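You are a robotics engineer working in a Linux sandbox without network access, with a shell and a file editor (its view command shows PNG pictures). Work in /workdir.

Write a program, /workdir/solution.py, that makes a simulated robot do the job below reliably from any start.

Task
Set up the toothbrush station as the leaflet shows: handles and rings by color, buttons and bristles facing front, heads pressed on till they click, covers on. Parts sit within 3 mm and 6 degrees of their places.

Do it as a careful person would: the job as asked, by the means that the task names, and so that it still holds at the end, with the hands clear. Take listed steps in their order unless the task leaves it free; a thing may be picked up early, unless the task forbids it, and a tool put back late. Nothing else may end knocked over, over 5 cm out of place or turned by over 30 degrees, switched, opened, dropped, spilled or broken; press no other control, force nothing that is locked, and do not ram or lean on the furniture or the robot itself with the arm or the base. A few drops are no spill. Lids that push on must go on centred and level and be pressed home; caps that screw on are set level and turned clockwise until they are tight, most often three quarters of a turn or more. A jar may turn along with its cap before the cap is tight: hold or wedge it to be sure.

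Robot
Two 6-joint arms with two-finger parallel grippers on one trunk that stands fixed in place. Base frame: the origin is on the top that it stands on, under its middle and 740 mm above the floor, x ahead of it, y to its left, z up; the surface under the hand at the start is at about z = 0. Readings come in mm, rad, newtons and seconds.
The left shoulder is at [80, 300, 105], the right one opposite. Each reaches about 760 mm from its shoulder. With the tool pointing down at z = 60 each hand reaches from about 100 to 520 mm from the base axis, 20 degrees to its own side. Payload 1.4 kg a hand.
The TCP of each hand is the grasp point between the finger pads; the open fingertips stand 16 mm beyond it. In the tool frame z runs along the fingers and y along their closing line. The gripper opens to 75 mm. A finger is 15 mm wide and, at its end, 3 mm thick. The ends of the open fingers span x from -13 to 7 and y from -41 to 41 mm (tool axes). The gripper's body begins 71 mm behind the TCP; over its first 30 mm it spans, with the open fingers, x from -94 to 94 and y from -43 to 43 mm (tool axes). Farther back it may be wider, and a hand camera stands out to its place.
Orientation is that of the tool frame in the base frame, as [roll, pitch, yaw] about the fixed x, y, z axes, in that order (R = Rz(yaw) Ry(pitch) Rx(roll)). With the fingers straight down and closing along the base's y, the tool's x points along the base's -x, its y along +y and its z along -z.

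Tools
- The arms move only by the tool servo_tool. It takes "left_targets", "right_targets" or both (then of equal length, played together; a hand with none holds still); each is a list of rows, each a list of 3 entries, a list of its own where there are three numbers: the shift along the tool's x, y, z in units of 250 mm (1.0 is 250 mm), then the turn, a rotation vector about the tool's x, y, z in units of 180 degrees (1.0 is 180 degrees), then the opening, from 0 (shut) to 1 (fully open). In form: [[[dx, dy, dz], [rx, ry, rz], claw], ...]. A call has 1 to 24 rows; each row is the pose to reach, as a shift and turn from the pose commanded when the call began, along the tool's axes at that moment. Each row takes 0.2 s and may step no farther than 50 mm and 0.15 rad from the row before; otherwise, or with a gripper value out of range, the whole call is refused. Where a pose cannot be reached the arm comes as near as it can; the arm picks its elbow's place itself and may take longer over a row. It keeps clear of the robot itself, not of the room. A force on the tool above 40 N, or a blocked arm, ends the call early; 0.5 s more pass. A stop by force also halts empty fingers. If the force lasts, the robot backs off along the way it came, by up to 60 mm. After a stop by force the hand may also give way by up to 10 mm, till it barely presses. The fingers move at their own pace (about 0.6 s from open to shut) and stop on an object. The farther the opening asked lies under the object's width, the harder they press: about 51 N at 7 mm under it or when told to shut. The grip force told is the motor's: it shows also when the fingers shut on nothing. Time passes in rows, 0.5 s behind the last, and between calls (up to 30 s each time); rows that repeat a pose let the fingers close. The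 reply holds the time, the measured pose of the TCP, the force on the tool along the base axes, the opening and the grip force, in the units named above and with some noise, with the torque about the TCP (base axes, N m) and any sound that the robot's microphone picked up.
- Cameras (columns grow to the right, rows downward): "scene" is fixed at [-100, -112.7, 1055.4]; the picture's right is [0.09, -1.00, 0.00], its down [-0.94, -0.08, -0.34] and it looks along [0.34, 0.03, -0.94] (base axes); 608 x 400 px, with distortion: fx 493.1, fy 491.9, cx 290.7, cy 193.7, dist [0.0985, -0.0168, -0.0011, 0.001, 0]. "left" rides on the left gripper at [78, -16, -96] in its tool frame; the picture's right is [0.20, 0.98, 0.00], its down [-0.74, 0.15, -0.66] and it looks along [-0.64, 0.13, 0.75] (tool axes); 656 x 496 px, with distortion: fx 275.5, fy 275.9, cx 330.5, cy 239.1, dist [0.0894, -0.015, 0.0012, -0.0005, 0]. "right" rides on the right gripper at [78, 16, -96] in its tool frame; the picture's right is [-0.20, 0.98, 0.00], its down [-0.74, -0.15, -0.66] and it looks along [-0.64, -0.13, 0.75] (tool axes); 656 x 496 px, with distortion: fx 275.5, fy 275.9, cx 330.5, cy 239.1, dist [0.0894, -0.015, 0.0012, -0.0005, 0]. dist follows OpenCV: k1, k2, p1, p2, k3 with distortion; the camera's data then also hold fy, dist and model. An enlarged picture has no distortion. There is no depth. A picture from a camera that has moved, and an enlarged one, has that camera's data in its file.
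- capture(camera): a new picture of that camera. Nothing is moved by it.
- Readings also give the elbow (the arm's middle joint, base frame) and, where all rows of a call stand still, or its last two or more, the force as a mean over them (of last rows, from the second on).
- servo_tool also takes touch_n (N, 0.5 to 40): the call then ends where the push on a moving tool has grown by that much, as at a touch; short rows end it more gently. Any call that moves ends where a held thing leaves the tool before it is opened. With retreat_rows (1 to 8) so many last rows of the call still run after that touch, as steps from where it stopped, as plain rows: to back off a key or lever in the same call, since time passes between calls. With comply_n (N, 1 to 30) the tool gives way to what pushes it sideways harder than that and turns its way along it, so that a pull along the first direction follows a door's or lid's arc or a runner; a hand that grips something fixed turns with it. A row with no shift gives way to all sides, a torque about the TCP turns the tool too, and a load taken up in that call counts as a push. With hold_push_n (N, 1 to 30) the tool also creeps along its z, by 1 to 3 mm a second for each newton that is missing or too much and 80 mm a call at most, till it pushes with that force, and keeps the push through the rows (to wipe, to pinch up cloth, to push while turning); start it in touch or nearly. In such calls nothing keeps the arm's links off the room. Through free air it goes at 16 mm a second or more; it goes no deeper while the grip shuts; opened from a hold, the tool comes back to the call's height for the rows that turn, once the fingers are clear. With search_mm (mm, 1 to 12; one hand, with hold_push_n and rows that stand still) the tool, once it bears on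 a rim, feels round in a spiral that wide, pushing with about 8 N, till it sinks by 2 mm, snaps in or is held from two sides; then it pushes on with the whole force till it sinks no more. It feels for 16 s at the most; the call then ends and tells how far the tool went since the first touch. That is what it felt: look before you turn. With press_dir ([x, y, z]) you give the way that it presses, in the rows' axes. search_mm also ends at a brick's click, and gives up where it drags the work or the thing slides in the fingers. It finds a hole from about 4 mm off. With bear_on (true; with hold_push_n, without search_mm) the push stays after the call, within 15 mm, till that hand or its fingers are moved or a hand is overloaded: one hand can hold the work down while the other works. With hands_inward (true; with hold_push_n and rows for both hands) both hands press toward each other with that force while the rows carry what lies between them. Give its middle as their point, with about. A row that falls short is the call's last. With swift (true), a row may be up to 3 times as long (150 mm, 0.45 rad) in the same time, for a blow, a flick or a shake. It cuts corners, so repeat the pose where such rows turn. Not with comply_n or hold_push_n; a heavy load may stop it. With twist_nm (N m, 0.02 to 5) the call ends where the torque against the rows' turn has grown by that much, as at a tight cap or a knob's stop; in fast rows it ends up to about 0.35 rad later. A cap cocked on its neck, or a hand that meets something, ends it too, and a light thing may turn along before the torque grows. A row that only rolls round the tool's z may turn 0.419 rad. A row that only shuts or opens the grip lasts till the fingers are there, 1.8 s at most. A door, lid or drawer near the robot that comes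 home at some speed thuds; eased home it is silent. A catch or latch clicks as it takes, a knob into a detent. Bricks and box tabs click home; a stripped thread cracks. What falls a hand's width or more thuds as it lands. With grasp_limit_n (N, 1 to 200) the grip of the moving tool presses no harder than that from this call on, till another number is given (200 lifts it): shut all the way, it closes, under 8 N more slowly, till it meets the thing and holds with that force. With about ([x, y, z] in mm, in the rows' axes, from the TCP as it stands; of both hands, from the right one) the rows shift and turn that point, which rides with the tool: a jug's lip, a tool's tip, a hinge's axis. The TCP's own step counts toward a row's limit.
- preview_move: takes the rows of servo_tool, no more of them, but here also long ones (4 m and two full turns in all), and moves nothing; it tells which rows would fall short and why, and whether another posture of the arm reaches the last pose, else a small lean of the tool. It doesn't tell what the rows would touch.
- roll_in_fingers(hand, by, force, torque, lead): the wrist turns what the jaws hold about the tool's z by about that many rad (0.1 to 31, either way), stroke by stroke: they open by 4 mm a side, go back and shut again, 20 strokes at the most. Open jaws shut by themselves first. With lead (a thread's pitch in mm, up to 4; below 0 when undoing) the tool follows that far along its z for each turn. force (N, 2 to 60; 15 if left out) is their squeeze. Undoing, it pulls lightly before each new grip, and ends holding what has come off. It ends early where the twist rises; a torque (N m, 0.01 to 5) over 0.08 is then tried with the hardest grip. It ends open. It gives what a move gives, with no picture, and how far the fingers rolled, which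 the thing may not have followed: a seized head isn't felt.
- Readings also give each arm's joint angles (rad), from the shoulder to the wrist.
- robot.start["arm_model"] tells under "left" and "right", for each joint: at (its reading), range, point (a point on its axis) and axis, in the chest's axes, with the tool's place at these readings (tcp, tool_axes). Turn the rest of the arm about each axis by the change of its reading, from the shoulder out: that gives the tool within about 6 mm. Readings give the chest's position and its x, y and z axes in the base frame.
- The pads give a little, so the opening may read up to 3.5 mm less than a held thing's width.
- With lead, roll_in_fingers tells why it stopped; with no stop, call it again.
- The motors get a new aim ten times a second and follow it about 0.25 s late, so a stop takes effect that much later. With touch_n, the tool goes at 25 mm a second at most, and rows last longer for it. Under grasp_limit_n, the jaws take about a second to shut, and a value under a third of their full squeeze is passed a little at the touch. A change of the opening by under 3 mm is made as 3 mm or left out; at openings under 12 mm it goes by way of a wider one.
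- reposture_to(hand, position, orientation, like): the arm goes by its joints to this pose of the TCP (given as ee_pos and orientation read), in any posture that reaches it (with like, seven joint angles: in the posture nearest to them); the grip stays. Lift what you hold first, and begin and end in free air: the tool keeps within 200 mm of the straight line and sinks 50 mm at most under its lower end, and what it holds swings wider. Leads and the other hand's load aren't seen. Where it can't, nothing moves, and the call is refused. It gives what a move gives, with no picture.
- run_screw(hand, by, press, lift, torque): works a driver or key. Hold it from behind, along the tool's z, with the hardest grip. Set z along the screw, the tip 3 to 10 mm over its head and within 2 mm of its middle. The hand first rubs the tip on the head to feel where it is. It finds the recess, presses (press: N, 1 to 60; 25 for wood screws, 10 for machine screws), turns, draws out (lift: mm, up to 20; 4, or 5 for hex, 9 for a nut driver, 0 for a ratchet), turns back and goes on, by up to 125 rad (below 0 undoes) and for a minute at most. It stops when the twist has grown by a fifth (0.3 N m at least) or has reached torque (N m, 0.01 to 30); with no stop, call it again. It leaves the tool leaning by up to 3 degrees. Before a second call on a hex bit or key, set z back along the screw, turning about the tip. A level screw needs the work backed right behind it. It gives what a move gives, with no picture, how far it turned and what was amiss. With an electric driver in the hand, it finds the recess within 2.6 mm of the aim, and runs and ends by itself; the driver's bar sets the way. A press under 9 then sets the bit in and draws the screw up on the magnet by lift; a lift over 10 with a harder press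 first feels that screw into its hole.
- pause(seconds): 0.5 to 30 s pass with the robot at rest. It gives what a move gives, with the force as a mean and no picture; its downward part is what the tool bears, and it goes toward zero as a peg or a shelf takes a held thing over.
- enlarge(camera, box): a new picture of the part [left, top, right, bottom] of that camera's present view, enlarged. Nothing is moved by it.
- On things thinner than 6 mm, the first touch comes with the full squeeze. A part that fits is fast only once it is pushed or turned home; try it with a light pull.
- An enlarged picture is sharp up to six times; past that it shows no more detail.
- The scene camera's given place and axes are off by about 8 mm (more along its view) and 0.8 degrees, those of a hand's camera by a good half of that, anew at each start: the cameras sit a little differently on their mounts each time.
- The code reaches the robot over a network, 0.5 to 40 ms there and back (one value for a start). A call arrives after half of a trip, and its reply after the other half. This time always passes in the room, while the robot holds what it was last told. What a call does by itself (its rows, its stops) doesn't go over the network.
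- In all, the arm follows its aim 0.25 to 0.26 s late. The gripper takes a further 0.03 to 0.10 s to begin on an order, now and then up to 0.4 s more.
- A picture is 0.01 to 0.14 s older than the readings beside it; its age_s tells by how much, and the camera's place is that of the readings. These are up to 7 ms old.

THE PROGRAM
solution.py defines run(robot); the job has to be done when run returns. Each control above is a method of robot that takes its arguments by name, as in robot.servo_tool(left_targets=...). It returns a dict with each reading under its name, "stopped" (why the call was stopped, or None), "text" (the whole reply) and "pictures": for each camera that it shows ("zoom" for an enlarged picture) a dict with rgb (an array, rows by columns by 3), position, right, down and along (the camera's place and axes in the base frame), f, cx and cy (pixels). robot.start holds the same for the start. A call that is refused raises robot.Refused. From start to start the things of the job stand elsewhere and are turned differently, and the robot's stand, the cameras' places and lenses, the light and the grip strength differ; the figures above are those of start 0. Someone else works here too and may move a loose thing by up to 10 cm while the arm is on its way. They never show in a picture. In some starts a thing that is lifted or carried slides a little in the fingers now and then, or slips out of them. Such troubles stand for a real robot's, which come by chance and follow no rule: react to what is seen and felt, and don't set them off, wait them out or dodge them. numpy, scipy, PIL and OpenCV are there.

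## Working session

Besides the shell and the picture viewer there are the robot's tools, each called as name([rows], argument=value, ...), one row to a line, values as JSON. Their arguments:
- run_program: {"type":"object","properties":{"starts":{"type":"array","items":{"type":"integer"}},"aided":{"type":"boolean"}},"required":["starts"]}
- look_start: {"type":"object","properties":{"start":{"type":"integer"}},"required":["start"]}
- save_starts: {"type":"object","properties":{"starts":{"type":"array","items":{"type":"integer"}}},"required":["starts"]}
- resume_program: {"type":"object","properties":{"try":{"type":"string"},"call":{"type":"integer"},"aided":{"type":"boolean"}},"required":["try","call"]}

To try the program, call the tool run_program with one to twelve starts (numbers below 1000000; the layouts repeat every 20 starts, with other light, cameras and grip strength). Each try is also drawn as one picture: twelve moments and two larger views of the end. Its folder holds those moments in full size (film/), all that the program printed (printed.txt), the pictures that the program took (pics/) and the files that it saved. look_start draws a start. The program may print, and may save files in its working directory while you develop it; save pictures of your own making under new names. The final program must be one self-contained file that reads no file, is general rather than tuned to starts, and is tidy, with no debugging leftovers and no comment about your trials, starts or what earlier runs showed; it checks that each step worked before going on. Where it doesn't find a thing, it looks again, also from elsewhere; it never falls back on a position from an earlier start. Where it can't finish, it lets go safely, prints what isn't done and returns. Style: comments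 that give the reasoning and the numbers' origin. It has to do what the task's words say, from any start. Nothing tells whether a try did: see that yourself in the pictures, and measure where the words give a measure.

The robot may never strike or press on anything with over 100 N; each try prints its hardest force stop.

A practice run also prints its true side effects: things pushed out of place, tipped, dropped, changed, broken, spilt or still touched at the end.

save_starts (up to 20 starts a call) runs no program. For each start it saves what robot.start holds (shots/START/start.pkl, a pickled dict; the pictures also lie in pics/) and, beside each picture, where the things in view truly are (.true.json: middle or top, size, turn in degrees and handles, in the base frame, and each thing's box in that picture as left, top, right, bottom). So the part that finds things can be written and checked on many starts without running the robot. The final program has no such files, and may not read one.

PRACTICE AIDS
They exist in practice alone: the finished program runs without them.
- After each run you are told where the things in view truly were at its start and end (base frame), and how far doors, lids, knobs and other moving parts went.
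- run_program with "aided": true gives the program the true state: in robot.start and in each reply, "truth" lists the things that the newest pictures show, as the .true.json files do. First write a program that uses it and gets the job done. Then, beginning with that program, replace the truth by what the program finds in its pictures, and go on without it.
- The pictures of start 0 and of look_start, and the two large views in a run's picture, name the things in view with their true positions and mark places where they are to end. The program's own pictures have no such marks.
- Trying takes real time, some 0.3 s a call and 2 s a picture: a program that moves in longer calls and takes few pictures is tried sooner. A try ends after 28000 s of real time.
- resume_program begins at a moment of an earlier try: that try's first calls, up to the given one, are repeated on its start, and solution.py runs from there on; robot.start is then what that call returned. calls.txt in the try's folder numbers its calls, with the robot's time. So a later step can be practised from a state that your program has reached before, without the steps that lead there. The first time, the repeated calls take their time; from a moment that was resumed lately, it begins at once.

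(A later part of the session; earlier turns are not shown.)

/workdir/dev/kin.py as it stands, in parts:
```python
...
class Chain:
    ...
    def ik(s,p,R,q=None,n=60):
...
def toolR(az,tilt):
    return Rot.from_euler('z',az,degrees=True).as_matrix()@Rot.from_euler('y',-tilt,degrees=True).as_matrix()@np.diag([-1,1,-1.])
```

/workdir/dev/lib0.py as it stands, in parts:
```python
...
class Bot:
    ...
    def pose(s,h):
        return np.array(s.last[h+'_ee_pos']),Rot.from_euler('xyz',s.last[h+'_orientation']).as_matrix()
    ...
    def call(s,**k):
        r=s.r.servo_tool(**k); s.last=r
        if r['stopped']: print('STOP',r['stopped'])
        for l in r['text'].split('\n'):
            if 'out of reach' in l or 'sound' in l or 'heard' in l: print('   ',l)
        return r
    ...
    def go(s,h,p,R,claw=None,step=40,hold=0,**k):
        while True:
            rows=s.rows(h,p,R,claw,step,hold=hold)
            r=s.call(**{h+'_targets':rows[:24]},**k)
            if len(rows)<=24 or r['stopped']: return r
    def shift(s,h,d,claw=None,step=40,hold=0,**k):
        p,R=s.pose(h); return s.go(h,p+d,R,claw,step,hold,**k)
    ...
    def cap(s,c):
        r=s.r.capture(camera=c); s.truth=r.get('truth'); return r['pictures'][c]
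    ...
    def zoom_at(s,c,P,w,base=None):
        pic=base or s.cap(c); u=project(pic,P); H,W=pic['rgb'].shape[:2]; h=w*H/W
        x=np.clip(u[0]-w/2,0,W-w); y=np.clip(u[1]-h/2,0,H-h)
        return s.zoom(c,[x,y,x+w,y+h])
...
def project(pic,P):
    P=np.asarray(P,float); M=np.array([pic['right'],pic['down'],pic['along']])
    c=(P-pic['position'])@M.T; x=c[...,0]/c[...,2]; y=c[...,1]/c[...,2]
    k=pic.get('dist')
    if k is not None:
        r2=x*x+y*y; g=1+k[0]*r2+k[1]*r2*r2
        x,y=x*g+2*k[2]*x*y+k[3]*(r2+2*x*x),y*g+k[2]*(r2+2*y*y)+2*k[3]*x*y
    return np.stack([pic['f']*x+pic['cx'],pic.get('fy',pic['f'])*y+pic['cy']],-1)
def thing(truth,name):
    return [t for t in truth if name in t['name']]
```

View /workdir/v/a.png

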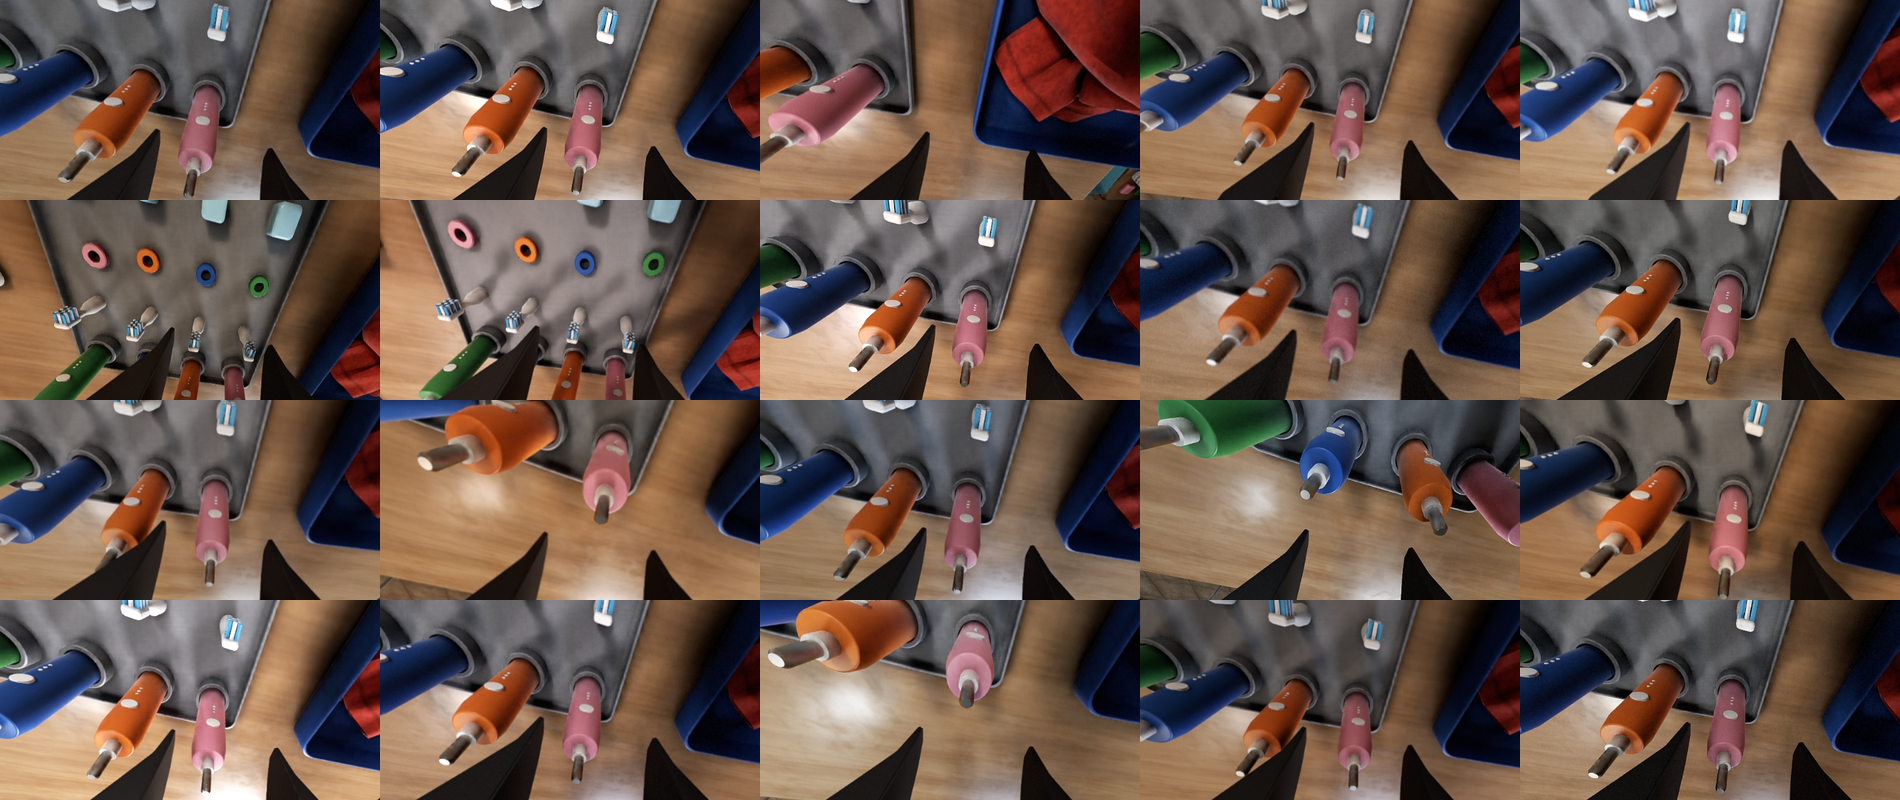

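```bash
cd /workdir; cat > solution.py <<'EOF'
import sys,time; sys.path.insert(0,'/workdir/dev')
from lib0 import *
def run(robot):
    b=Bot(robot); rng=np.random.default_rng(1); data=[]
    st=thing(robot.start['truth'],'station')[0]; c=np.array(st['centre']); a=np.radians(st['yaw'])
    ey=np.array([-np.sin(a),np.cos(a),0]); ex=np.array([np.cos(a),np.sin(a),0]); g=c+42*ey+[0,0,18]
    p,R=b.pose('left'); b.go('left',p+[0,0,70],toolR(0,18))
    b.go('right',[250,-380,170],toolR(-20,10))
    pic=b.cap('scene'); data.append((b.last,b.zoom_at('scene',c,150,pic),b.truth))
    b.go('left',[330,100,210],toolR(-40,25))
    b.go('left',[300,0,200],toolR(-60,25))
    ch=b.ch['left']; n=0; t0=time.time()
    cam=dict(f=275.5,cx=330,cy=239)
    while n<36:
        az=rng.uniform(-160,40); tilt=rng.uniform(0,45); R=toolR(az,tilt)@Rot.from_rotvec([rng.uniform(-.2,.2),0,0]).as_matrix()
        p=np.array([rng.uniform(180,400),rng.uniform(-170,60),rng.uniform(90,230)])
        q,e,m=ch.ik(p,R)
        if e>1 or m.min()<0.05: continue
        C=p+R@[78,-16,-96]
        if p[1]>-20 and p[2]<190: continue
        if C[1]>40 and C[2]<190: continue
        if np.hypot(C[0],C[1])<130: continue
        cam.update(position=C,right=R@[.2,.98,0],down=R@[-.74,.15,-.66],along=R@[-.64,.13,.75])
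        S=np.array([g+ex*k for k in(-93,-31,31,93)])
        if ((S-C)@cam['along']).min()<50: continue
        u=project(cam,S)
        if ((u[:,0]>30)&(u[:,0]<620)&(u[:,1]>30)&(u[:,1]<195)).sum()<4: continue
        q0=b.q('left')
        if abs(q[5]-q0[5])>2.6: continue
        b.go('left',p,R); data.append((b.last,b.cap('left'),b.truth)); n+=1
    print('time',time.time()-t0)
    # small steps
    b.go('left',[300,0,170],toolR(-70,25))
    for ax in range(3):
        for st in (1,1,1,1,1,1,1,1,1,1,-1,-1,-1,-1,-1,-1,-1,-1,-1,-1,-1,-1,-1,-1):
            d=np.zeros(3); d[ax]=st; p0,R0=b.pose('left'); b.shift('left',d); p1,R1=b.pose('left')
            print(ax,st,p1-p0,np.degrees(Rot.from_matrix(R1@R0.T).as_rotvec()),b.last['left_wrist_force'])
    print('time',time.time()-t0)
    pickle.dump((robot.start,data),open('data.pkl','wb'))
EOF
```

```text
(no output)
```

run_program(starts=[14,3,4], aided=true)

```text
start 14: the program ran to its end; ended at 142 s after 151 calls; force stops 0; side effects: none; picture: runs/006_start14/film.png
truly, at the start (base frame, mm): toothbrush station middle [312.0, -68.0, 18.0], turned 9.0 degrees; drip insert middle [239.0, -430.0, 12.0], turned -89.0 degrees; rinsing tumbler middle [337.0, -494.0, 40.0], turned -89.0 degrees; travel toothpaste middle [334.0, -358.0, 47.0], turned -89.0 degrees; floss pot middle [336.0, -424.0, 21.0], turned -89.0 degrees; blue brush handle middle [403.0, 160.0, 74.0], turned -90.0 degrees; blue name ring middle [282.0, 220.0, 9.0], turned -90.0 degrees; bristle cover middle [225.0, 280.0, 19.0], turned -90.0 degrees; pink brush handle middle [403.0, 280.0, 74.0], turned -90.0 degrees; pink name ring middle [282.0, 100.0, 9.0], turned -90.0 degrees; bristle cover middle [225.0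, 220.0, 19.0], turned -90.0 degrees; green brush handle middle [403.0, 100.0, 74.0], turned -90.0 degrees; green name ring middle [282.0, 280.0, 9.0], turned -90.0 degrees; bristle cover middle [225.0, 160.0, 19.0], turned -90.0 degrees; orange brush handle middle [403.0, 220.0, 74.0], turned -90.0 degrees; orange name ring middle [270.0, 180.0, 9.0], turned -62.0 degrees
truly, at the end (base frame, mm): toothbrush station middle [312.0, -68.0, 18.0], turned 9.0 degrees; drip insert middle [239.0, -430.0, 12.0], turned -89.0 degrees; rinsing tumbler middle [337.0, -494.0, 40.0], turned -89.0 degrees; travel toothpaste middle [334.0, -358.0, 47.0], turned -89.0 degrees; floss pot middle [336.0, -424.0, 21.0], turned -89.0 degrees; blue brush handle middle [403.0, 160.0, 74.0], turned -90.0 degrees; blue name ring middle [282.0, 220.0, 9.0], turned -90.0 degrees; bristle cover middle [225.0, 280.0, 19.0], turned -90.0 degrees; pink brush handle middle [403.0, 280.0, 74.0], turned -90.0 degrees; pink name ring middle [282.0, 100.0, 9.0], turned -90.0 degrees; bristle cover middle [225.0, 220.0, 19.0], turned -90.0 degrees; green brush handle middle [403.0, 100.0, 74.0], turned -90.0 degrees; green name ring middle [282.0, 280.0, 9.0], turned -90.0 degrees; bristle cover middle [225.0, 160.0, 19.0], turned -90.0 degrees; orange brush handle middle [403.0, 220.0, 74.0], turned -90.0 degrees; orange name ring middle [270.0, 180.0, 9.0], turned -62.0 degrees
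3, -5.0, 3.0]
1 1 [-0.5  1.1 -0.9] [ 0.08  0.09 -0.08] [3.2, -3.8, 3.0]
1 1 [-0.4  0.4  0.6] [ 0.02 -0.05  0.08] [3.9, -4.3, 2.7]
1 1 [-0.3  1.4 -0.8] [0.06 0.14 0.02] [3.3, -4.4, 3.1]
1 1 [0.2 1.2 0.6] [-0.11 -0.04  0.11] [3.6, -4.8, 2.8]
1 1 [-0.6  0.8 -0.7] [ 0.11  0.04 -0.  ] [2.9, -4.0, 3.0]
1 1 [0.1 0.1 0. ] [0. 0. 0.] [2.6, -3.7, 2.3]
1 1 [-1.4  1.5  0.9] [-0.11 -0.04  0.  ] [2.6, -4.7, 2.5]
1 -1 [-0.2 -0.2 -0.4] [0. 0. 0.] [3.2, -3.8, 2.3]
1 -1 [-0.1 -0.1  0. ] [0. 0. 0.] [2.3, -2.6, 2.1]
1 -1 [-0.1 -0.1  0. ] [0. 0. 0.] [2.4, -2.2, 0.8]
1 -1 [-0.5 -0.3 -0.1] [-0.   -0.   -0.11] [0.1, -1.2, -0.1]
1 -1 [-0.3 -0.3  0. ] [-0.    0.   -0.11] [0.1, -1.0, 0.2]
1 -1 [-0.1 -0.1  0.1] [0. 0. 0.] [-0.1, 0.2, -0.8]
1 -1 [-0.1 -0.4  0. ] [0. 0. 0.] [0.1, 0.7, -1.5]
1 -1 [ 0.  -0.1  0.1] [0. 0. 0.] [-0.6, 2.1, -1.7]
1 -1 [-0.1 -0.2  0.1] [0. 0. 0.] [-0.9, 0.7, -2.2]
1 -1 [ 0.  -0.1  0. ] [0. 0. 0.] [-0.5, 2.9, -3.9]
1 -1 [ 0.  -0.7  0.6] [-0.17 -0.19 -0.13] [-2.5, 3.1, -2.9]
1 -1 [-0.4 -0.5  0.1] [0. 0. 0.] [-2.7, 4.7, -2.5]
1 -1 [ 0.6 -1.   1.8] [-0.22 -0.21 -0.07] [-2.0, 3.8, -3.2]
1 -1 [-1.  -0.9  0.1] [-0.   -0.   -0.11] [-3.5, 4.5, -2.7]
2 1 [ 1.3 -1.9  3.2] [-0.55 -0.46  0.08] [-2.5, 5.1, -3.2]
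2 1 [ 0.3 -0.6  0.6] [-0.13  0.01 -0.02] [-1.7, 4.2, -2.9]
2 1 [ 0.6 -1.3  1.8] [-0.22 -0.21 -0.01] [-2.3, 4.7, -4.2]
2 1 [-0.2 -0.3  0.3] [-0.11 -0.04  0.  ] [-2.7, 5.3, -5.7]
2 1 [ 1.8 -2.   2.2] [-0.33 -0.25 -0.07] [-2.9, 5.1, -3.9]
2 1 [ 0.1 -0.5  0.7] [-0.05 -0.02  0.  ] [-3.0, 4.4, -4.1]
2 1 [ 0.7 -0.6  1.6] [-0.3  -0.18  0.02] [-2.8, 3.4, -3.6]
2 1 [-0.1  0.   0.9] [0. 0. 0.] [-3.1, 5.2, -2.9]
2 1 [ 0.2 -0.4  1.7] [-0.01 -0.12 -0.07] [-3.3, 4.4, -4.4]
2 1 [0.  0.1 1. ] [0. 0. 0.] [-3.2, 4.0, -3.1]
2 -1 [-0.2  0.1  0. ] [ 0.03  0.07 -0.02] [-3.1, 3.4, -2.7]
2 -1 [ 0.  -0.1  0.1] [0. 0. 0.] [-1.2, 2.4, -1.9]
2 -1 [-0.1  0.   0. ] [0. 0. 0.] [-1.8, 1.1, -1.5]
2 -1 [ 0.  -0.1 -0.1] [0. 0. 0.] [-1.0, 1.2, -0.6]
2 -1 [-0.1 -0.1  0. ] [0. 0. 0.] [0.1, 0.5, 0.5]
2 -1 [ 0.   0.  -0.1] [0. 0. 0.] [0.0, 1.0, 0.6]
2 -1 [-0.1  0.   0. ] [0. 0. 0.] [0.8, 0.1, 2.3]
2 -1 [ 0.   0.  -0.1] [0. 0. 0.] [0.5, 0.0, 1.1]
2 -1 [-0.5  0.2 -1.3] [ 0.19  0.14 -0.02] [1.4, -0.5, 2.2]
2 -1 [-0.1  0.6 -0.8] [ 0.09  0.09 -0.02] [0.8, -0.7, 2.7]
2 -1 [-0.7  0.8 -2.3] [0.28 0.23 0.07] [1.3, -0.8, 2.0]
2 -1 [ 0.  -0.3 -0.8] [0. 0. 0.] [1.3, -2.1, 2.8]
2 -1 [ 0.   0.  -1.8] [ 0.11  0.04 -0.  ] [0.1, -1.5, 1.9]
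2 -1 [-0.2 -0.2 -0.6] [-0.05 -0.02 -0.  ] [1.3, -1.0, 2.0]
time 181.62452816963196

start 3: the program ran to its end; ended at 126 s after 151 calls; force stops 0; side effects: none; picture: runs/006_start3/film.png
truly, at the start (base frame, mm): toothbrush station middle [292.0, -64.0, 18.0], turned 164.0 degrees; drip insert middle [232.0, -452.0, 12.0], turned -95.0 degrees; rinsing tumbler middle [323.0, -526.0, 40.0], turned -95.0 degrees; travel toothpaste middle [335.0, -391.0, 47.0], turned -95.0 degrees; floss pot middle [329.0, -457.0, 21.0], turned -95.0 degrees; blue brush handle middle [403.0, 160.0, 74.0], turned -90.0 degrees; blue name ring middle [282.0, 220.0, 9.0], turned -90.0 degrees; bristle cover middle [227.0, 295.0, 19.0], turned -26.0 degrees; pink brush handle middle [403.0, 280.0, 74.0], turned -90.0 degrees; pink name ring middle [282.0, 100.0, 9.0], turned -90.0 degrees; bristle cover middle [244.0, 213.0, 19.0], turned 129.0 degrees; green brush handle middle [403.0, 100.0, 74.0], turned -90.0 degrees; green name ring middle [270.0, 291.0, 9.0], turned 34.0 degrees; bristle cover middle [225.0, 160.0, 19.0], turned -90.0 degrees; orange brush handle middle [403.0, 220.0, 74.0], turned -90.0 degrees; orange name ring middle [282.0, 160.0, 9.0], turned -90.0 degrees
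truly, at the end (base frame, mm): toothbrush station middle [292.0, -64.0, 18.0], turned 164.0 degrees; drip insert middle [232.0, -452.0, 12.0], turned -95.0 degrees; rinsing tumbler middle [323.0, -526.0, 40.0], turned -95.0 degrees; travel toothpaste middle [335.0, -391.0, 47.0], turned -95.0 degrees; floss pot middle [329.0, -457.0, 21.0], turned -95.0 degrees; blue brush handle middle [403.0, 160.0, 74.0], turned -90.0 degrees; blue name ring middle [282.0, 220.0, 9.0], turned -90.0 degrees; bristle cover middle [227.0, 295.0, 19.0], turned -26.0 degrees; pink brush handle middle [403.0, 280.0, 74.0], turned -90.0 degrees; pink name ring middle [282.0, 100.0, 9.0], turned -90.0 degrees; bristle cover middle [244.0, 213.0, 19.0], turned 129.0 degrees; green brush handle middle [403.0, 100.0, 74.0], turned -90.0 degrees; bristle cover middle [225.0, 160.0, 19.0], turned -90.0 degrees; orange brush handle middle [403.0, 220.0, 74.0], turned -90.0 degrees; orange name ring middle [282.0, 160.0, 9.0], turned -90.0 degrees; bristle cover middle [225.0, 100.0, 19.0], turned -90.0 degrees
 -0.3] [-0.05 -0.02  0.06] [3.3, -4.3, 2.7]
1 1 [ 0.   0.2 -1. ] [ 0.13 -0.01  0.02] [4.2, -4.4, 1.7]
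1 1 [-0.6  1.4  0.7] [0. 0. 0.] [4.4, -4.3, 2.8]
1 1 [ 0.   1.4 -1. ] [0.07 0.14 0.18] [3.1, -4.2, 3.4]
1 1 [-0.7  1.1 -0.3] [ 0.05  0.02 -0.  ] [3.3, -3.7, 3.0]
1 1 [0.2 0.3 0.8] [-0.05 -0.02  0.  ] [3.0, -3.8, 3.2]
1 1 [-0.2  0.4 -0.5] [0.05 0.02 0.11] [3.6, -4.5, 3.3]
1 1 [-0.4  0.7  0.7] [-0.05 -0.02 -0.17] [3.7, -4.3, 2.7]
1 -1 [-0.1  0.   0. ] [0. 0. 0.] [2.8, -3.2, 3.7]
1 -1 [ 0.   0.  -0.1] [0. 0. 0.] [1.8, -2.0, 2.7]
1 -1 [-0.1 -0.1  0. ] [0. 0. 0.] [1.8, -2.6, 0.9]
1 -1 [-0.8 -0.6  0. ] [ 0.02 -0.05 -0.03] [2.4, -2.2, 0.8]
1 -1 [ 0.1 -0.2  0.1] [0. 0. 0.] [2.5, -2.6, 1.2]
1 -1 [-0.3 -0.3  0. ] [0. 0. 0.] [0.8, -0.5, 0.5]
1 -1 [0. 0. 0.] [0. 0. 0.] [1.8, -1.1, 0.2]
1 -1 [-0.1 -0.2  0.1] [ 0.    0.   -0.11] [0.3, -0.5, 0.2]
1 -1 [-0.1 -0.1  0. ] [0. 0. 0.] [0.2, 0.1, -0.7]
1 -1 [-0.1 -0.1  0. ] [-0.11 -0.04 -0.  ] [0.6, 0.8, 0.2]
1 -1 [ 0.  -0.1  0.1] [0. 0. 0.] [-0.6, 1.7, -1.3]
1 -1 [-0.1 -0.2  0. ] [0. 0. 0.] [-0.7, 2.7, -1.8]
1 -1 [-1.  -0.7  0.3] [0. 0. 0.] [-1.3, 2.8, -3.2]
1 -1 [-0.3 -0.4  0.1] [0. 0. 0.] [-1.6, 3.0, -3.1]
2 1 [ 1.1 -1.2  2.6] [-0.3  -0.34  0.04] [-2.4, 4.0, -3.7]
2 1 [ 0.3 -0.5  0.9] [-0.19 -0.13  0.03] [-2.6, 3.7, -2.9]
2 1 [ 0.4 -0.5  0.8] [-0.05 -0.02  0.  ] [-2.2, 4.4, -3.4]
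2 1 [ 0.2 -0.6  1.1] [-0.16 -0.23 -0.04] [-2.1, 3.9, -2.7]
2 1 [ 0.2 -0.1  0.4] [-0.05 -0.02  0.  ] [-2.4, 4.1, -3.3]
2 1 [ 0.7 -0.9  1.9] [-0.3  -0.17 -0.09] [-1.9, 2.7, -2.8]
2 1 [ 0.7 -0.6  1.8] [-0.19 -0.29  0.1 ] [-2.3, 3.8, -4.1]
2 1 [ 0.9 -1.4  2.4] [-0.34 -0.24 -0.06] [-1.9, 3.4, -3.5]
2 1 [ 0.1 -0.1  0.2] [-0.13  0.01 -0.03] [-2.2, 3.9, -2.5]
2 1 [ 0.5 -0.7  1.1] [-0.12 -0.16  0.05] [-2.8, 4.3, -2.8]
2 -1 [ 0.  -0.1  0.1] [0. 0. 0.] [-2.2, 3.4, -3.7]
2 -1 [0. 0. 0.] [-0.   -0.   -0.11] [-1.8, 2.6, -2.2]
2 -1 [ 0.  -0.1  0. ] [0. 0. 0.] [-0.3, 2.8, -2.7]
2 -1 [-0.1  0.   0. ] [0. 0. 0.] [-0.3, 2.9, -1.1]
2 -1 [ 0.  -0.1  0. ] [0. 0. 0.] [0.3, 1.3, -0.4]
2 -1 [ 0.   0.  -0.1] [0. 0. 0.] [0.7, 0.9, 0.5]
2 -1 [ 0.1  0.  -0.1] [0. 0. 0.] [1.7, -0.1, 0.7]
2 -1 [-0.2  0.   0. ] [0. 0. 0.] [2.6, -0.4, 2.6]
2 -1 [ 0.  -0.1 -0.2] [0. 0. 0.] [0.6, -1.2, 3.0]
2 -1 [-0.6  0.7 -1. ] [0.23 0.2  0.06] [1.8, -0.5, 2.6]
2 -1 [-0.8  0.9 -2.2] [ 0.25  0.15 -0.03] [2.0, -0.3, 2.5]
2 -1 [-0.2  0.  -1. ] [ 0.11  0.04 -0.  ] [1.6, -0.9, 2.9]
2 -1 [ 0.   0.  -0.4] [0. 0. 0.] [2.1, -2.0, 3.7]
2 -1 [ 0.2 -0.4 -1.3] [0. 0. 0.] [2.0, -0.9, 2.6]
time 155.60758066177368

start 4: the program ran to its end; ended at 128 s after 151 calls; force stops 0; side effects: none; picture: runs/006_start4/film.png
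truly, at the start (base frame, mm): toothbrush station middle [282.0, -116.0, 18.0], turned -120.0 degrees; drip insert middle [231.0, -459.0, 12.0], turned -86.0 degrees; rinsing tumbler middle [332.0, -518.0, 40.0], turned -86.0 degrees; travel toothpaste middle [322.0, -382.0, 47.0], turned -86.0 degrees; floss pot middle [327.0, -448.0, 21.0], turned -86.0 degrees; blue brush handle middle [403.0, 160.0, 74.0], turned -90.0 degrees; blue name ring middle [282.0, 220.0, 9.0], turned -90.0 degrees; bristle cover middle [225.0, 280.0, 19.0], turned -90.0 degrees; pink brush handle middle [403.0, 280.0, 74.0], turned -90.0 degrees; pink name ring middle [282.0, 100.0, 9.0], turned -90.0 degrees; bristle cover middle [225.0, 220.0, 19.0], turned -90.0 degrees; green brush handle middle [403.0, 100.0, 74.0], turned -90.0 degrees; green name ring middle [270.0, 282.0, 9.0], turned 138.0 degrees; bristle cover middle [225.0, 160.0, 19.0], turned -90.0 degrees; orange brush handle middle [403.0, 220.0, 74.0], turned -90.0 degrees; orange name ring middle [282.0, 160.0, 9.0], turned -90.0 degrees
truly, at the end (base frame, mm): toothbrush station middle [282.0, -116.0, 18.0], turned -120.0 degrees; drip insert middle [231.0, -459.0, 12.0], turned -86.0 degrees; rinsing tumbler middle [332.0, -518.0, 40.0], turned -86.0 degrees; travel toothpaste middle [322.0, -382.0, 47.0], turned -86.0 degrees; floss pot middle [327.0, -448.0, 21.0], turned -86.0 degrees; blue brush handle middle [403.0, 160.0, 74.0], turned -90.0 degrees; blue name ring middle [282.0, 220.0, 9.0], turned -90.0 degrees; bristle cover middle [225.0, 280.0, 19.0], turned -90.0 degrees; pink brush handle middle [403.0, 280.0, 74.0], turned -90.0 degrees; pink name ring middle [282.0, 100.0, 9.0], turned -90.0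 degrees; bristle cover middle [225.0, 220.0, 19.0], turned -90.0 degrees; green name ring middle [270.0, 282.0, 9.0], turned 138.0 degrees; bristle cover middle [225.0, 160.0, 19.0], turned -90.0 degrees; orange brush handle middle [403.0, 220.0, 74.0], turned -90.0 degrees; orange name ring middle [282.0, 160.0, 9.0], turned -90.0 degrees; bristle cover middle [225.0, 100.0, 19.0], turned -90.0 degrees
.4] [0.09 0.08 0.03] [3.8, -3.4, 2.6]
1 1 [-0.4  1.1 -1.8] [0.24 0.19 0.07] [3.8, -3.3, 3.1]
1 1 [-0.2  0.4  0.4] [0. 0. 0.] [3.9, -3.6, 2.7]
1 1 [ 0.4  0.8 -0.2] [ 0.   -0.    0.06] [4.0, -4.1, 2.9]
1 1 [-1.5  1.2 -0.2] [0.11 0.04 0.06] [4.1, -3.9, 1.8]
1 1 [-0.2  1.3 -0.3] [0.08 0.14 0.01] [4.2, -3.7, 2.3]
1 1 [ 0.1  0.3 -0.3] [0. 0. 0.] [2.8, -4.1, 2.3]
1 -1 [-0.2  0.2 -0.2] [0. 0. 0.] [3.3, -4.4, 3.4]
1 -1 [-0.3 -0.3  0. ] [0. 0. 0.] [2.3, -3.0, 1.6]
1 -1 [-0.3  0.  -0.3] [0. 0. 0.] [3.0, -2.9, 2.4]
1 -1 [-0.1 -0.1  0. ] [ 0.   -0.   -0.06] [1.6, -2.4, 1.8]
1 -1 [-0.6 -0.4  0.5] [0. 0. 0.] [1.0, -0.7, 0.0]
1 -1 [-0.3 -0.2  0. ] [-0.    0.   -0.11] [0.6, 0.1, -0.2]
1 -1 [ 0.  -0.1  0.1] [ 0.03 -0.1   0.04] [0.5, 0.6, -1.8]
1 -1 [-0.1 -0.1  0.1] [0. 0. 0.] [-0.2, 0.5, -1.0]
1 -1 [-0.1 -0.4 -0.1] [0. 0. 0.] [-0.6, 1.5, -1.2]
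1 -1 [ 0.  -0.1  0.1] [0. 0. 0.] [-1.5, 2.6, -2.0]
1 -1 [ 0.  -0.1  0.1] [-0.11 -0.03  0.  ] [-0.6, 2.1, -2.9]
1 -1 [ 0.  -0.2  0.1] [0. 0. 0.] [-2.0, 3.7, -2.5]
1 -1 [-0.9 -0.8  0.2] [ 0.   -0.   -0.11] [-0.9, 3.5, -2.9]
1 -1 [ 0.1 -1.1  1.4] [-0.19 -0.17  0.04] [-1.8, 3.9, -2.9]
2 1 [ 0.7 -1.   1.8] [-0.24 -0.19  0.04] [-1.8, 3.9, -3.1]
2 1 [ 0.5 -0.8  1.5] [-0.26 -0.14 -0.09] [-2.3, 4.0, -3.0]
2 1 [ 0.5 -0.8  1.2] [-0.19 -0.17  0.05] [-2.8, 3.3, -2.3]
2 1 [ 0.9 -1.2  2.2] [-0.32 -0.32  0.04] [-2.0, 3.9, -3.4]
2 1 [ 0.3 -0.1  0.8] [-0.04 -0.07  0.02] [-1.8, 4.5, -3.2]
2 1 [ 0.6 -1.1  1.8] [-0.41 -0.24 -0.07] [-3.3, 4.6, -2.5]
2 1 [ 1.  -1.3  2.1] [-0.23 -0.23 -0.04] [-2.8, 4.1, -3.4]
2 1 [ 0.2 -0.2  0.5] [-0.04 -0.07  0.02] [-2.8, 4.8, -2.9]
2 1 [ 0.2 -0.4  1.4] [-0.2  -0.12  0.02] [-2.3, 4.8, -4.0]
2 1 [ 0.4 -0.5  2.5] [-0.13 -0.15 -0.07] [-3.7, 5.2, -3.7]
2 -1 [-0.2  0.1  0. ] [ 0.08  0.13 -0.05] [-2.5, 3.8, -2.5]
2 -1 [-0.1 -0.1  0.1] [0. 0. 0.] [-1.7, 3.2, -1.2]
2 -1 [0. 0. 0.] [-0.08 -0.13  0.05] [-1.1, 2.9, -2.1]
2 -1 [ 0.  -0.1 -0.1] [-0.03  0.1  -0.05] [-1.3, 2.5, -0.4]
2 -1 [0. 0. 0.] [0. 0. 0.] [-0.1, 1.6, -0.3]
2 -1 [-0.1  0.  -0.1] [ 0.11  0.03 -0.  ] [0.0, 1.9, 0.5]
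2 -1 [ 0.  -0.1 -0.1] [0. 0. 0.] [1.1, 0.6, 1.1]
2 -1 [-0.1  0.  -0.1] [0. 0. 0.] [1.7, 0.0, 2.2]
2 -1 [-0.7  0.6 -1. ] [0.16 0.05 0.11] [0.6, -1.1, 2.9]
2 -1 [-0.3  0.5 -1.4] [ 0.15  0.1  -0.02] [0.9, -0.4, 1.0]
2 -1 [-0.1  0.1 -0.4] [ 0.06  0.18 -0.07] [0.9, 0.0, 2.1]
2 -1 [-0.2  0.2 -2.1] [ 0.12 -0.02  0.02] [2.1, -0.3, 2.0]
2 -1 [-0.2 -0.1 -1.3] [0. 0. 0.] [1.2, -1.0, 2.4]
2 -1 [ 0.3 -0.6 -0.2] [-0.11 -0.03 -0.  ] [1.5, -1.1, 2.3]
time 156.3080780506134
```

```bash
cd /workdir
cat > dev/vis0.py <<'EOF'
import numpy as np, cv2
from scipy.spatial.transform import Rotation as Rot
from scipy.optimize import least_squares
np.set_printoptions(precision=2,suppress=True,linewidth=200)
class Pic:
    def __init__(s,d):
        s.rgb=np.asarray(d['rgb']); s.img=s.rgb.astype(np.float32)
        s.pos=np.array(d['position'],float); s.R=Rot.from_matrix(np.array([d['right'],d['down'],d['along']]).T).as_matrix()
        s.f=np.array([d['f'],d.get('fy',d['f'])]); s.c=np.array([d['cx'],d['cy']]); s.k=d.get('dist')
        s.H,s.W=s.rgb.shape[:2]
    def pix(s,c):
        x=c[...,0]/c[...,2]; y=c[...,1]/c[...,2]; k=s.k
        if k is not None:
            r2=np.minimum(x*x+y*y,3); g=1+k[0]*r2+k[1]*r2*r2
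            x,y=x*g+2*k[2]*x*y+k[3]*(r2+2*x*x),y*g+k[2]*(r2+2*y*y)+2*k[3]*x*y
        return np.stack([x,y],-1)*s.f+s.c
    def project(s,P): return s.pix((np.asarray(P,float)-s.pos)@s.R)
    def ray(s,u):
        u=np.asarray(u,float); c=np.concatenate([(u-s.c)/s.f,np.ones(u.shape[:-1]+(1,))],-1)
        if s.k is not None:
            for _ in range(12): c[...,:2]+=(u-s.pix(c))/s.f*0.8
        return c@s.R.T
    def onz(s,u,z):
        d=s.ray(u); return s.pos+d*((z-s.pos[2])/d[...,2])[...,None]
    def sample(s,u,img=None):
        return cv2.remap(s.img if img is None else img,u[...,0].astype(np.float32),u[...,1].astype(np.float32),cv2.INTER_LINEAR,borderMode=cv2.BORDER_REPLICATE)
HUE={'blue':(205,245),'pink':(320,360),'green':(90,160),'orange':(10,35)}
def masks(p):
    hsv=cv2.cvtColor(cv2.GaussianBlur(p.img,(0,0),0.8)/255,cv2.COLOR_RGB2HSV); h,s,v=hsv[...,0],hsv[...,1],hsv[...,2]
    smin={'blue':.45,'pink':.18,'green':.3,'orange':.68}
    return {k:((h>a)&(h<b)&(s>smin[k])&(v>.12)).astype(np.uint8) for k,(a,b) in HUE.items()}
EOF
cat > dev/cal1.py <<'EOF'
import sys,pickle; sys.path.insert(0,'dev')
from vis0 import *
COL=['blue','pink','green','orange']
th=np.linspace(0,2*np.pi,40,endpoint=False); U=np.stack([np.cos(th),np.sin(th),0*th],1)
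def ringpts(pitch,r): return np.array([[(i-1.5)*pitch,0,0]+r*U for i in range(4)])
def edges(p,R,t,pitch,ro,ri,L):
    # R,t: station->camera
    out=[]
    for r,sg in ((ro,1),(ri,-1)):
        X=ringpts(pitch,r); u=p.pix(X@R.T+t); tg=np.roll(u,-1,1)-np.roll(u,1,1); n=np.stack([tg[...,1],-tg[...,0]],-1); n/=np.linalg.norm(n,axis=-1,keepdims=True)
        n*=np.sign(((u-u.mean(1,keepdims=True))*n).sum(-1))[...,None]*sg
        mid=p.pix(ringpts(pitch,(ro+ri)/2)@R.T+t); 
        s=np.arange(-L,L+.01,.25); 
        for i in range(4):
            col=np.median(p.sample(mid[i][None])[0],0); ch=col-col.mean(); ch/=np.linalg.norm(ch)
            pr=p.sample(u[i][:,None]+s[None,:,None]*n[i][:,None])
            sc=(pr@ch) if sg<0 else -np.linalg.norm(pr-col,axis=-1)
            g=cv2.GaussianBlur(-np.gradient(sc,axis=1),(9,1),2,sigmaY=0.01); j=g.argmax(1)
            w=np.maximum(g-0.5*g.max(1,keepdims=True),0); off=(w*s).sum(1)/(w.sum(1)+1e-9)
            for k in range(len(th)):
                if 1<j[k]<len(s)-2 and g[k,j[k]]>2: out.append((i,k,sg,*(u[i,k]+off[k]*n[i,k]),*n[i,k]))
    return np.array(out)
def fit(p,st,pitch=62,ro=21.5,ri=15.5):
    a=np.radians(st['yaw']); Rs=Rot.from_euler('z',a).as_matrix(); g=np.array(st['centre'])+Rs@[0,42,18]
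    m=masks(p); pred=p.project(g+np.array([[(i-1.5)*pitch,0,0] for i in range(4)])@Rs.T); obs=[]
    for i,c in enumerate(COL):
        cs,_=cv2.findContours(m[c],cv2.RETR_EXTERNAL,cv2.CHAIN_APPROX_NONE); cs=[q for q in cs if cv2.contourArea(q)>60]
        if not cs: return None
        q=min(cs,key=lambda q:np.linalg.norm(q[:,0].mean(0)-pred[i])); obs.append(cv2.convexHull(q)[:,0].astype(float))
    R0=p.R.T@Rs; t0=p.R.T@(g-p.pos)
    def pose(x): return R0@Rot.from_rotvec(x[:3]/100).as_matrix(), t0+x[3:6]
    def res(x):
        R,t=pose(x); r=[]
        for i in range(4):
            d=p.ray(obs[i])@p.R@R; o=-R.T@t; P=o+d*(-o[2]/d[:,2:]); r.append(np.linalg.norm(P[:,:2]-[(i-1.5)*pitch,0],axis=1)-ro)
        return np.r_[np.concatenate(r),x*0.02]
    x=least_squares(res,np.zeros(6),loss='soft_l1').x
    for L in (3,2):
        E=edges(p,*pose(x),pitch,ro,ri,L)
        if len(E)<150: return None
        x=least_squares(lambda x:eres(p,E,*pose(x),pitch,ro,ri),x,loss='cauchy',f_scale=.3).x
    r=eres(p,E,*pose(x),pitch,ro,ri)
    return pose(x),E,np.median(np.abs(r))
def eres(p,E,R,t,pitch,ro,ri):
    X=U[E[:,1].astype(int)]*np.where(E[:,2]>0,ro,ri)[:,None]; X[:,0]+=(E[:,0]-1.5)*pitch
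    return ((p.pix(X@R.T+t)-E[:,3:5])*E[:,5:7]).sum(1)
if __name__=='__main__':
  allr={}
  for s in (14,3,4):
    start,data=pickle.load(open(f'runs/006_start{s}/data.pkl','rb')); st=start['truth'][0]; fits=[]
    for rd,pic,_ in data[1:]:
        p=Pic(pic); f=fit(p,st)
        if f is not None and f[2]<.5: fits.append((rd,p,f))
    def res(y):
        out=[]
        for i,(rd,p,((R,t),E,_)) in enumerate(fits[:12]):
            x=y[2+6*i:8+6*i]; out.append(eres(p,E,R@Rot.from_rotvec(x[:3]/100).as_matrix(),t+x[3:],62,y[0],y[1]))
        return np.concatenate(out)
    y=least_squares(res,np.r_[21.5,15.5,np.zeros(72)],loss='cauchy',f_scale=.3)
    print(s,len(fits),y.x[:2],np.median(np.abs(y.fun)))
    ro,ri=y.x[:2]; out=[]
    for rd,p,_ in fits:
        f=fit(p,st,62,ro,ri)
        if f and f[2]<.3: out.append((rd,p.pos,p.R,f[0],f[2]))
    allr[s]=(start,out)
    f=fit(Pic(data[0][1]),st,62,ro,ri); p=Pic(data[0][1]); print('scene',f[2],p.R@f[0][1]+p.pos,st)
  pickle.dump(allr,open('dev/cal1.pkl','wb'))
EOF
time python3 dev/cal1.py
```

```text
14 14 [19.13 13.94] 0.15232744628888784Traceback (most recent call last):
  File "/workdir/dev/cal1.py", line 66, in <module>
    f=fit(Pic(data[0][1]),st,62,ro,ri); p=Pic(data[0][1]); print('scene',f[2],p.R@f[0][1]+p.pos,st)
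                                                                         ~^^^
TypeError: 'NoneType' object is not subscriptable

real	0m26.012s
user	0m26.031s
sys	0m0.429s
```

```bash
cd /workdir; cat > dev/t.py <<'EOF'
import sys,pickle; sys.path.insert(0,'dev')
from cal1 import *
ims=[]
for s in (14,3,4):
    start,data=pickle.load(open(f'runs/006_start{s}/data.pkl','rb')); st=start['truth'][0]
    p=Pic(data[0][1]); m=masks(p); C=[]
    for c in COL:
        cs,_=cv2.findContours(m[c],cv2.RETR_EXTERNAL,cv2.CHAIN_APPROX_NONE)
        for q in cs:
            if cv2.contourArea(q)>500:
                P=p.onz(q[:,0],36); (x,y),(a,b),_=cv2.fitEllipse(P[:,:2].astype(np.float32))
                if 35<a<b<48: C.append((x,y)); print(c,round(x,1),round(y,1),round(a,1),round(b,1))
    print(np.linalg.norm(np.diff(C,axis=0),axis=1))
    C=np.array(C); o=C.mean(0); ex=C[-1]-C[0]; ex/=np.linalg.norm(ex); ey=np.array([-ex[1],ex[0]])
    for z in ((36,8) if s==3 else ()):
        X,Y=np.meshgrid(np.arange(-150,150,.2),np.arange(40,-120,-.2)); P=np.dstack([o+X[...,None]*ex+Y[...,None]*ey,0*X+z])
        im=p.sample(p.project(P)).astype(np.uint8)
        for k in range(0,1500,50): cv2.line(im,(k,0),(k,15 if k%250 else 40),(0,0,0))
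        for k in range(0,800,50): cv2.line(im,(0,k),(15 if k!=200 else 40,k),(0,0,0))
        ims.append(im)
cv2.imwrite('v/a.png',np.vstack(ims)[...,::-1])
EOF
python3 dev/t.py
```

```text
Traceback (most recent call last):
  File "/workdir/dev/t.py", line 13, in <module>
    print(np.linalg.norm(np.diff(C,axis=0),axis=1))
          ~~~~~~~~~~~~~~^^^^^^^^^^^^^^^^^^^^^^^^^^
numpy.exceptions.AxisError: axis 1 is out of bounds for array of dimension 1
```

View /workdir/v/a.png

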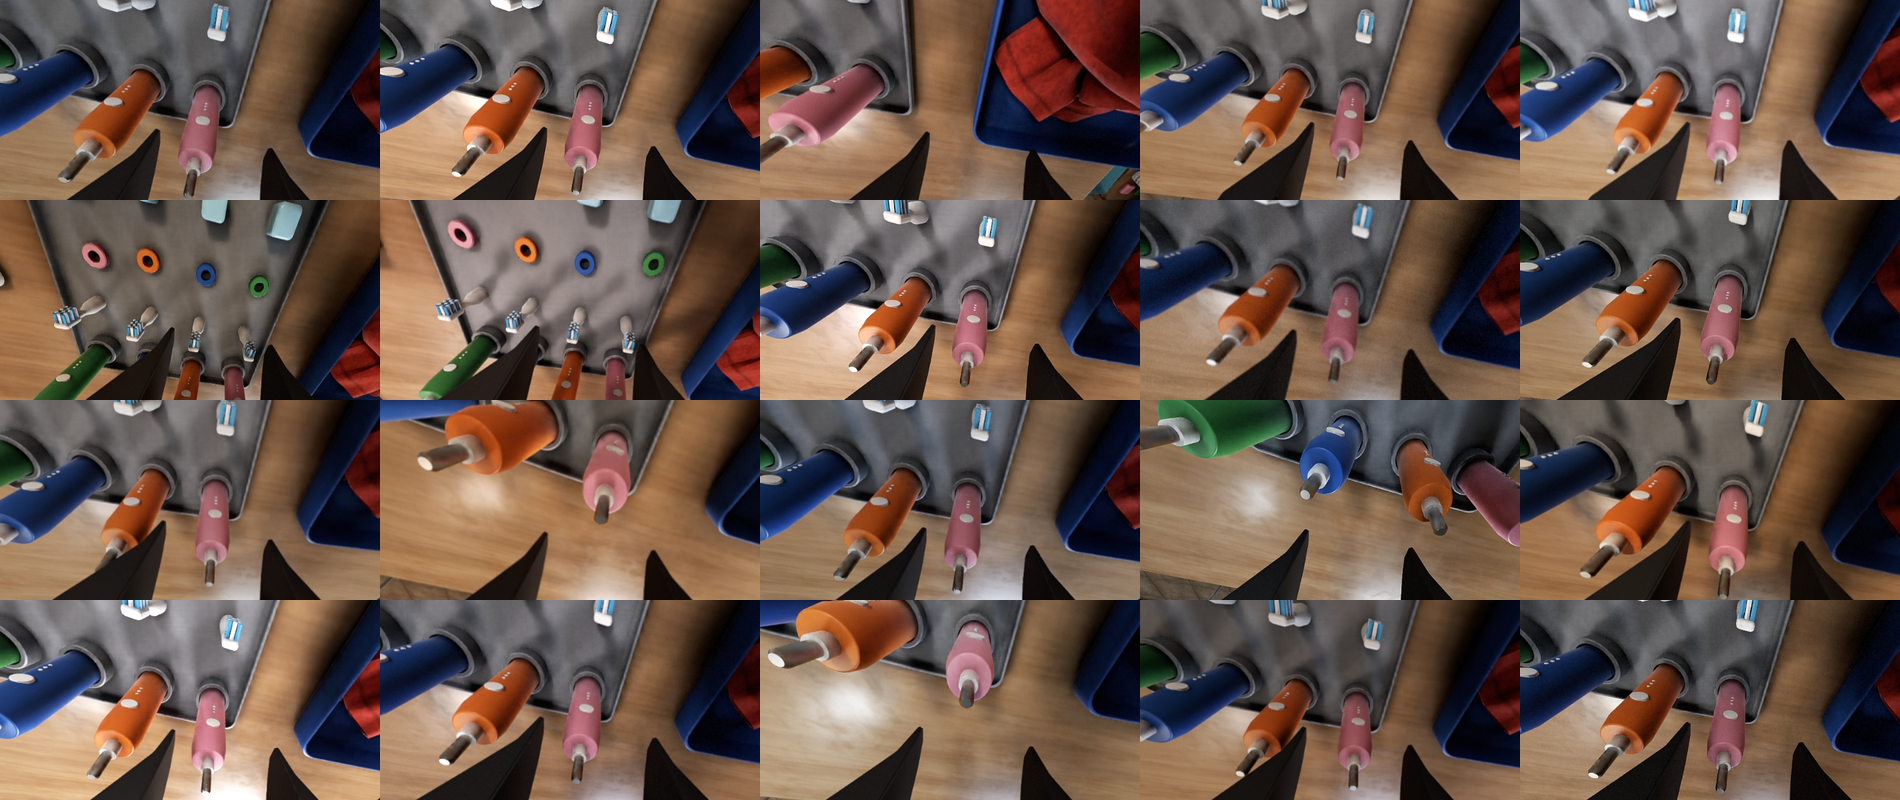

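```bash
cd /workdir; sed -i 's/for s in (14,3,4):/for s in (3,):/' dev/t.py; sed -i 's/cv2.imwrite(.v\/a.png.,np.vstack(ims)\[...,::-1\])/cv2.imwrite("v\/a.png",cv2.resize(np.vstack(ims)[...,::-1],None,fx=.6,fy=.6,interpolation=cv2.INTER_AREA))/' dev/t.py; rm v/a.png; python3 dev/t.py
```

```text
blue 359.3 -165.1 37.4 37.8
pink 297.7 -147.1 38.6 38.9
green 236.1 -128.9 37.8 38.3
orange 174.4 -110.8 36.8 37.0
[64.21 64.21 64.33]
```

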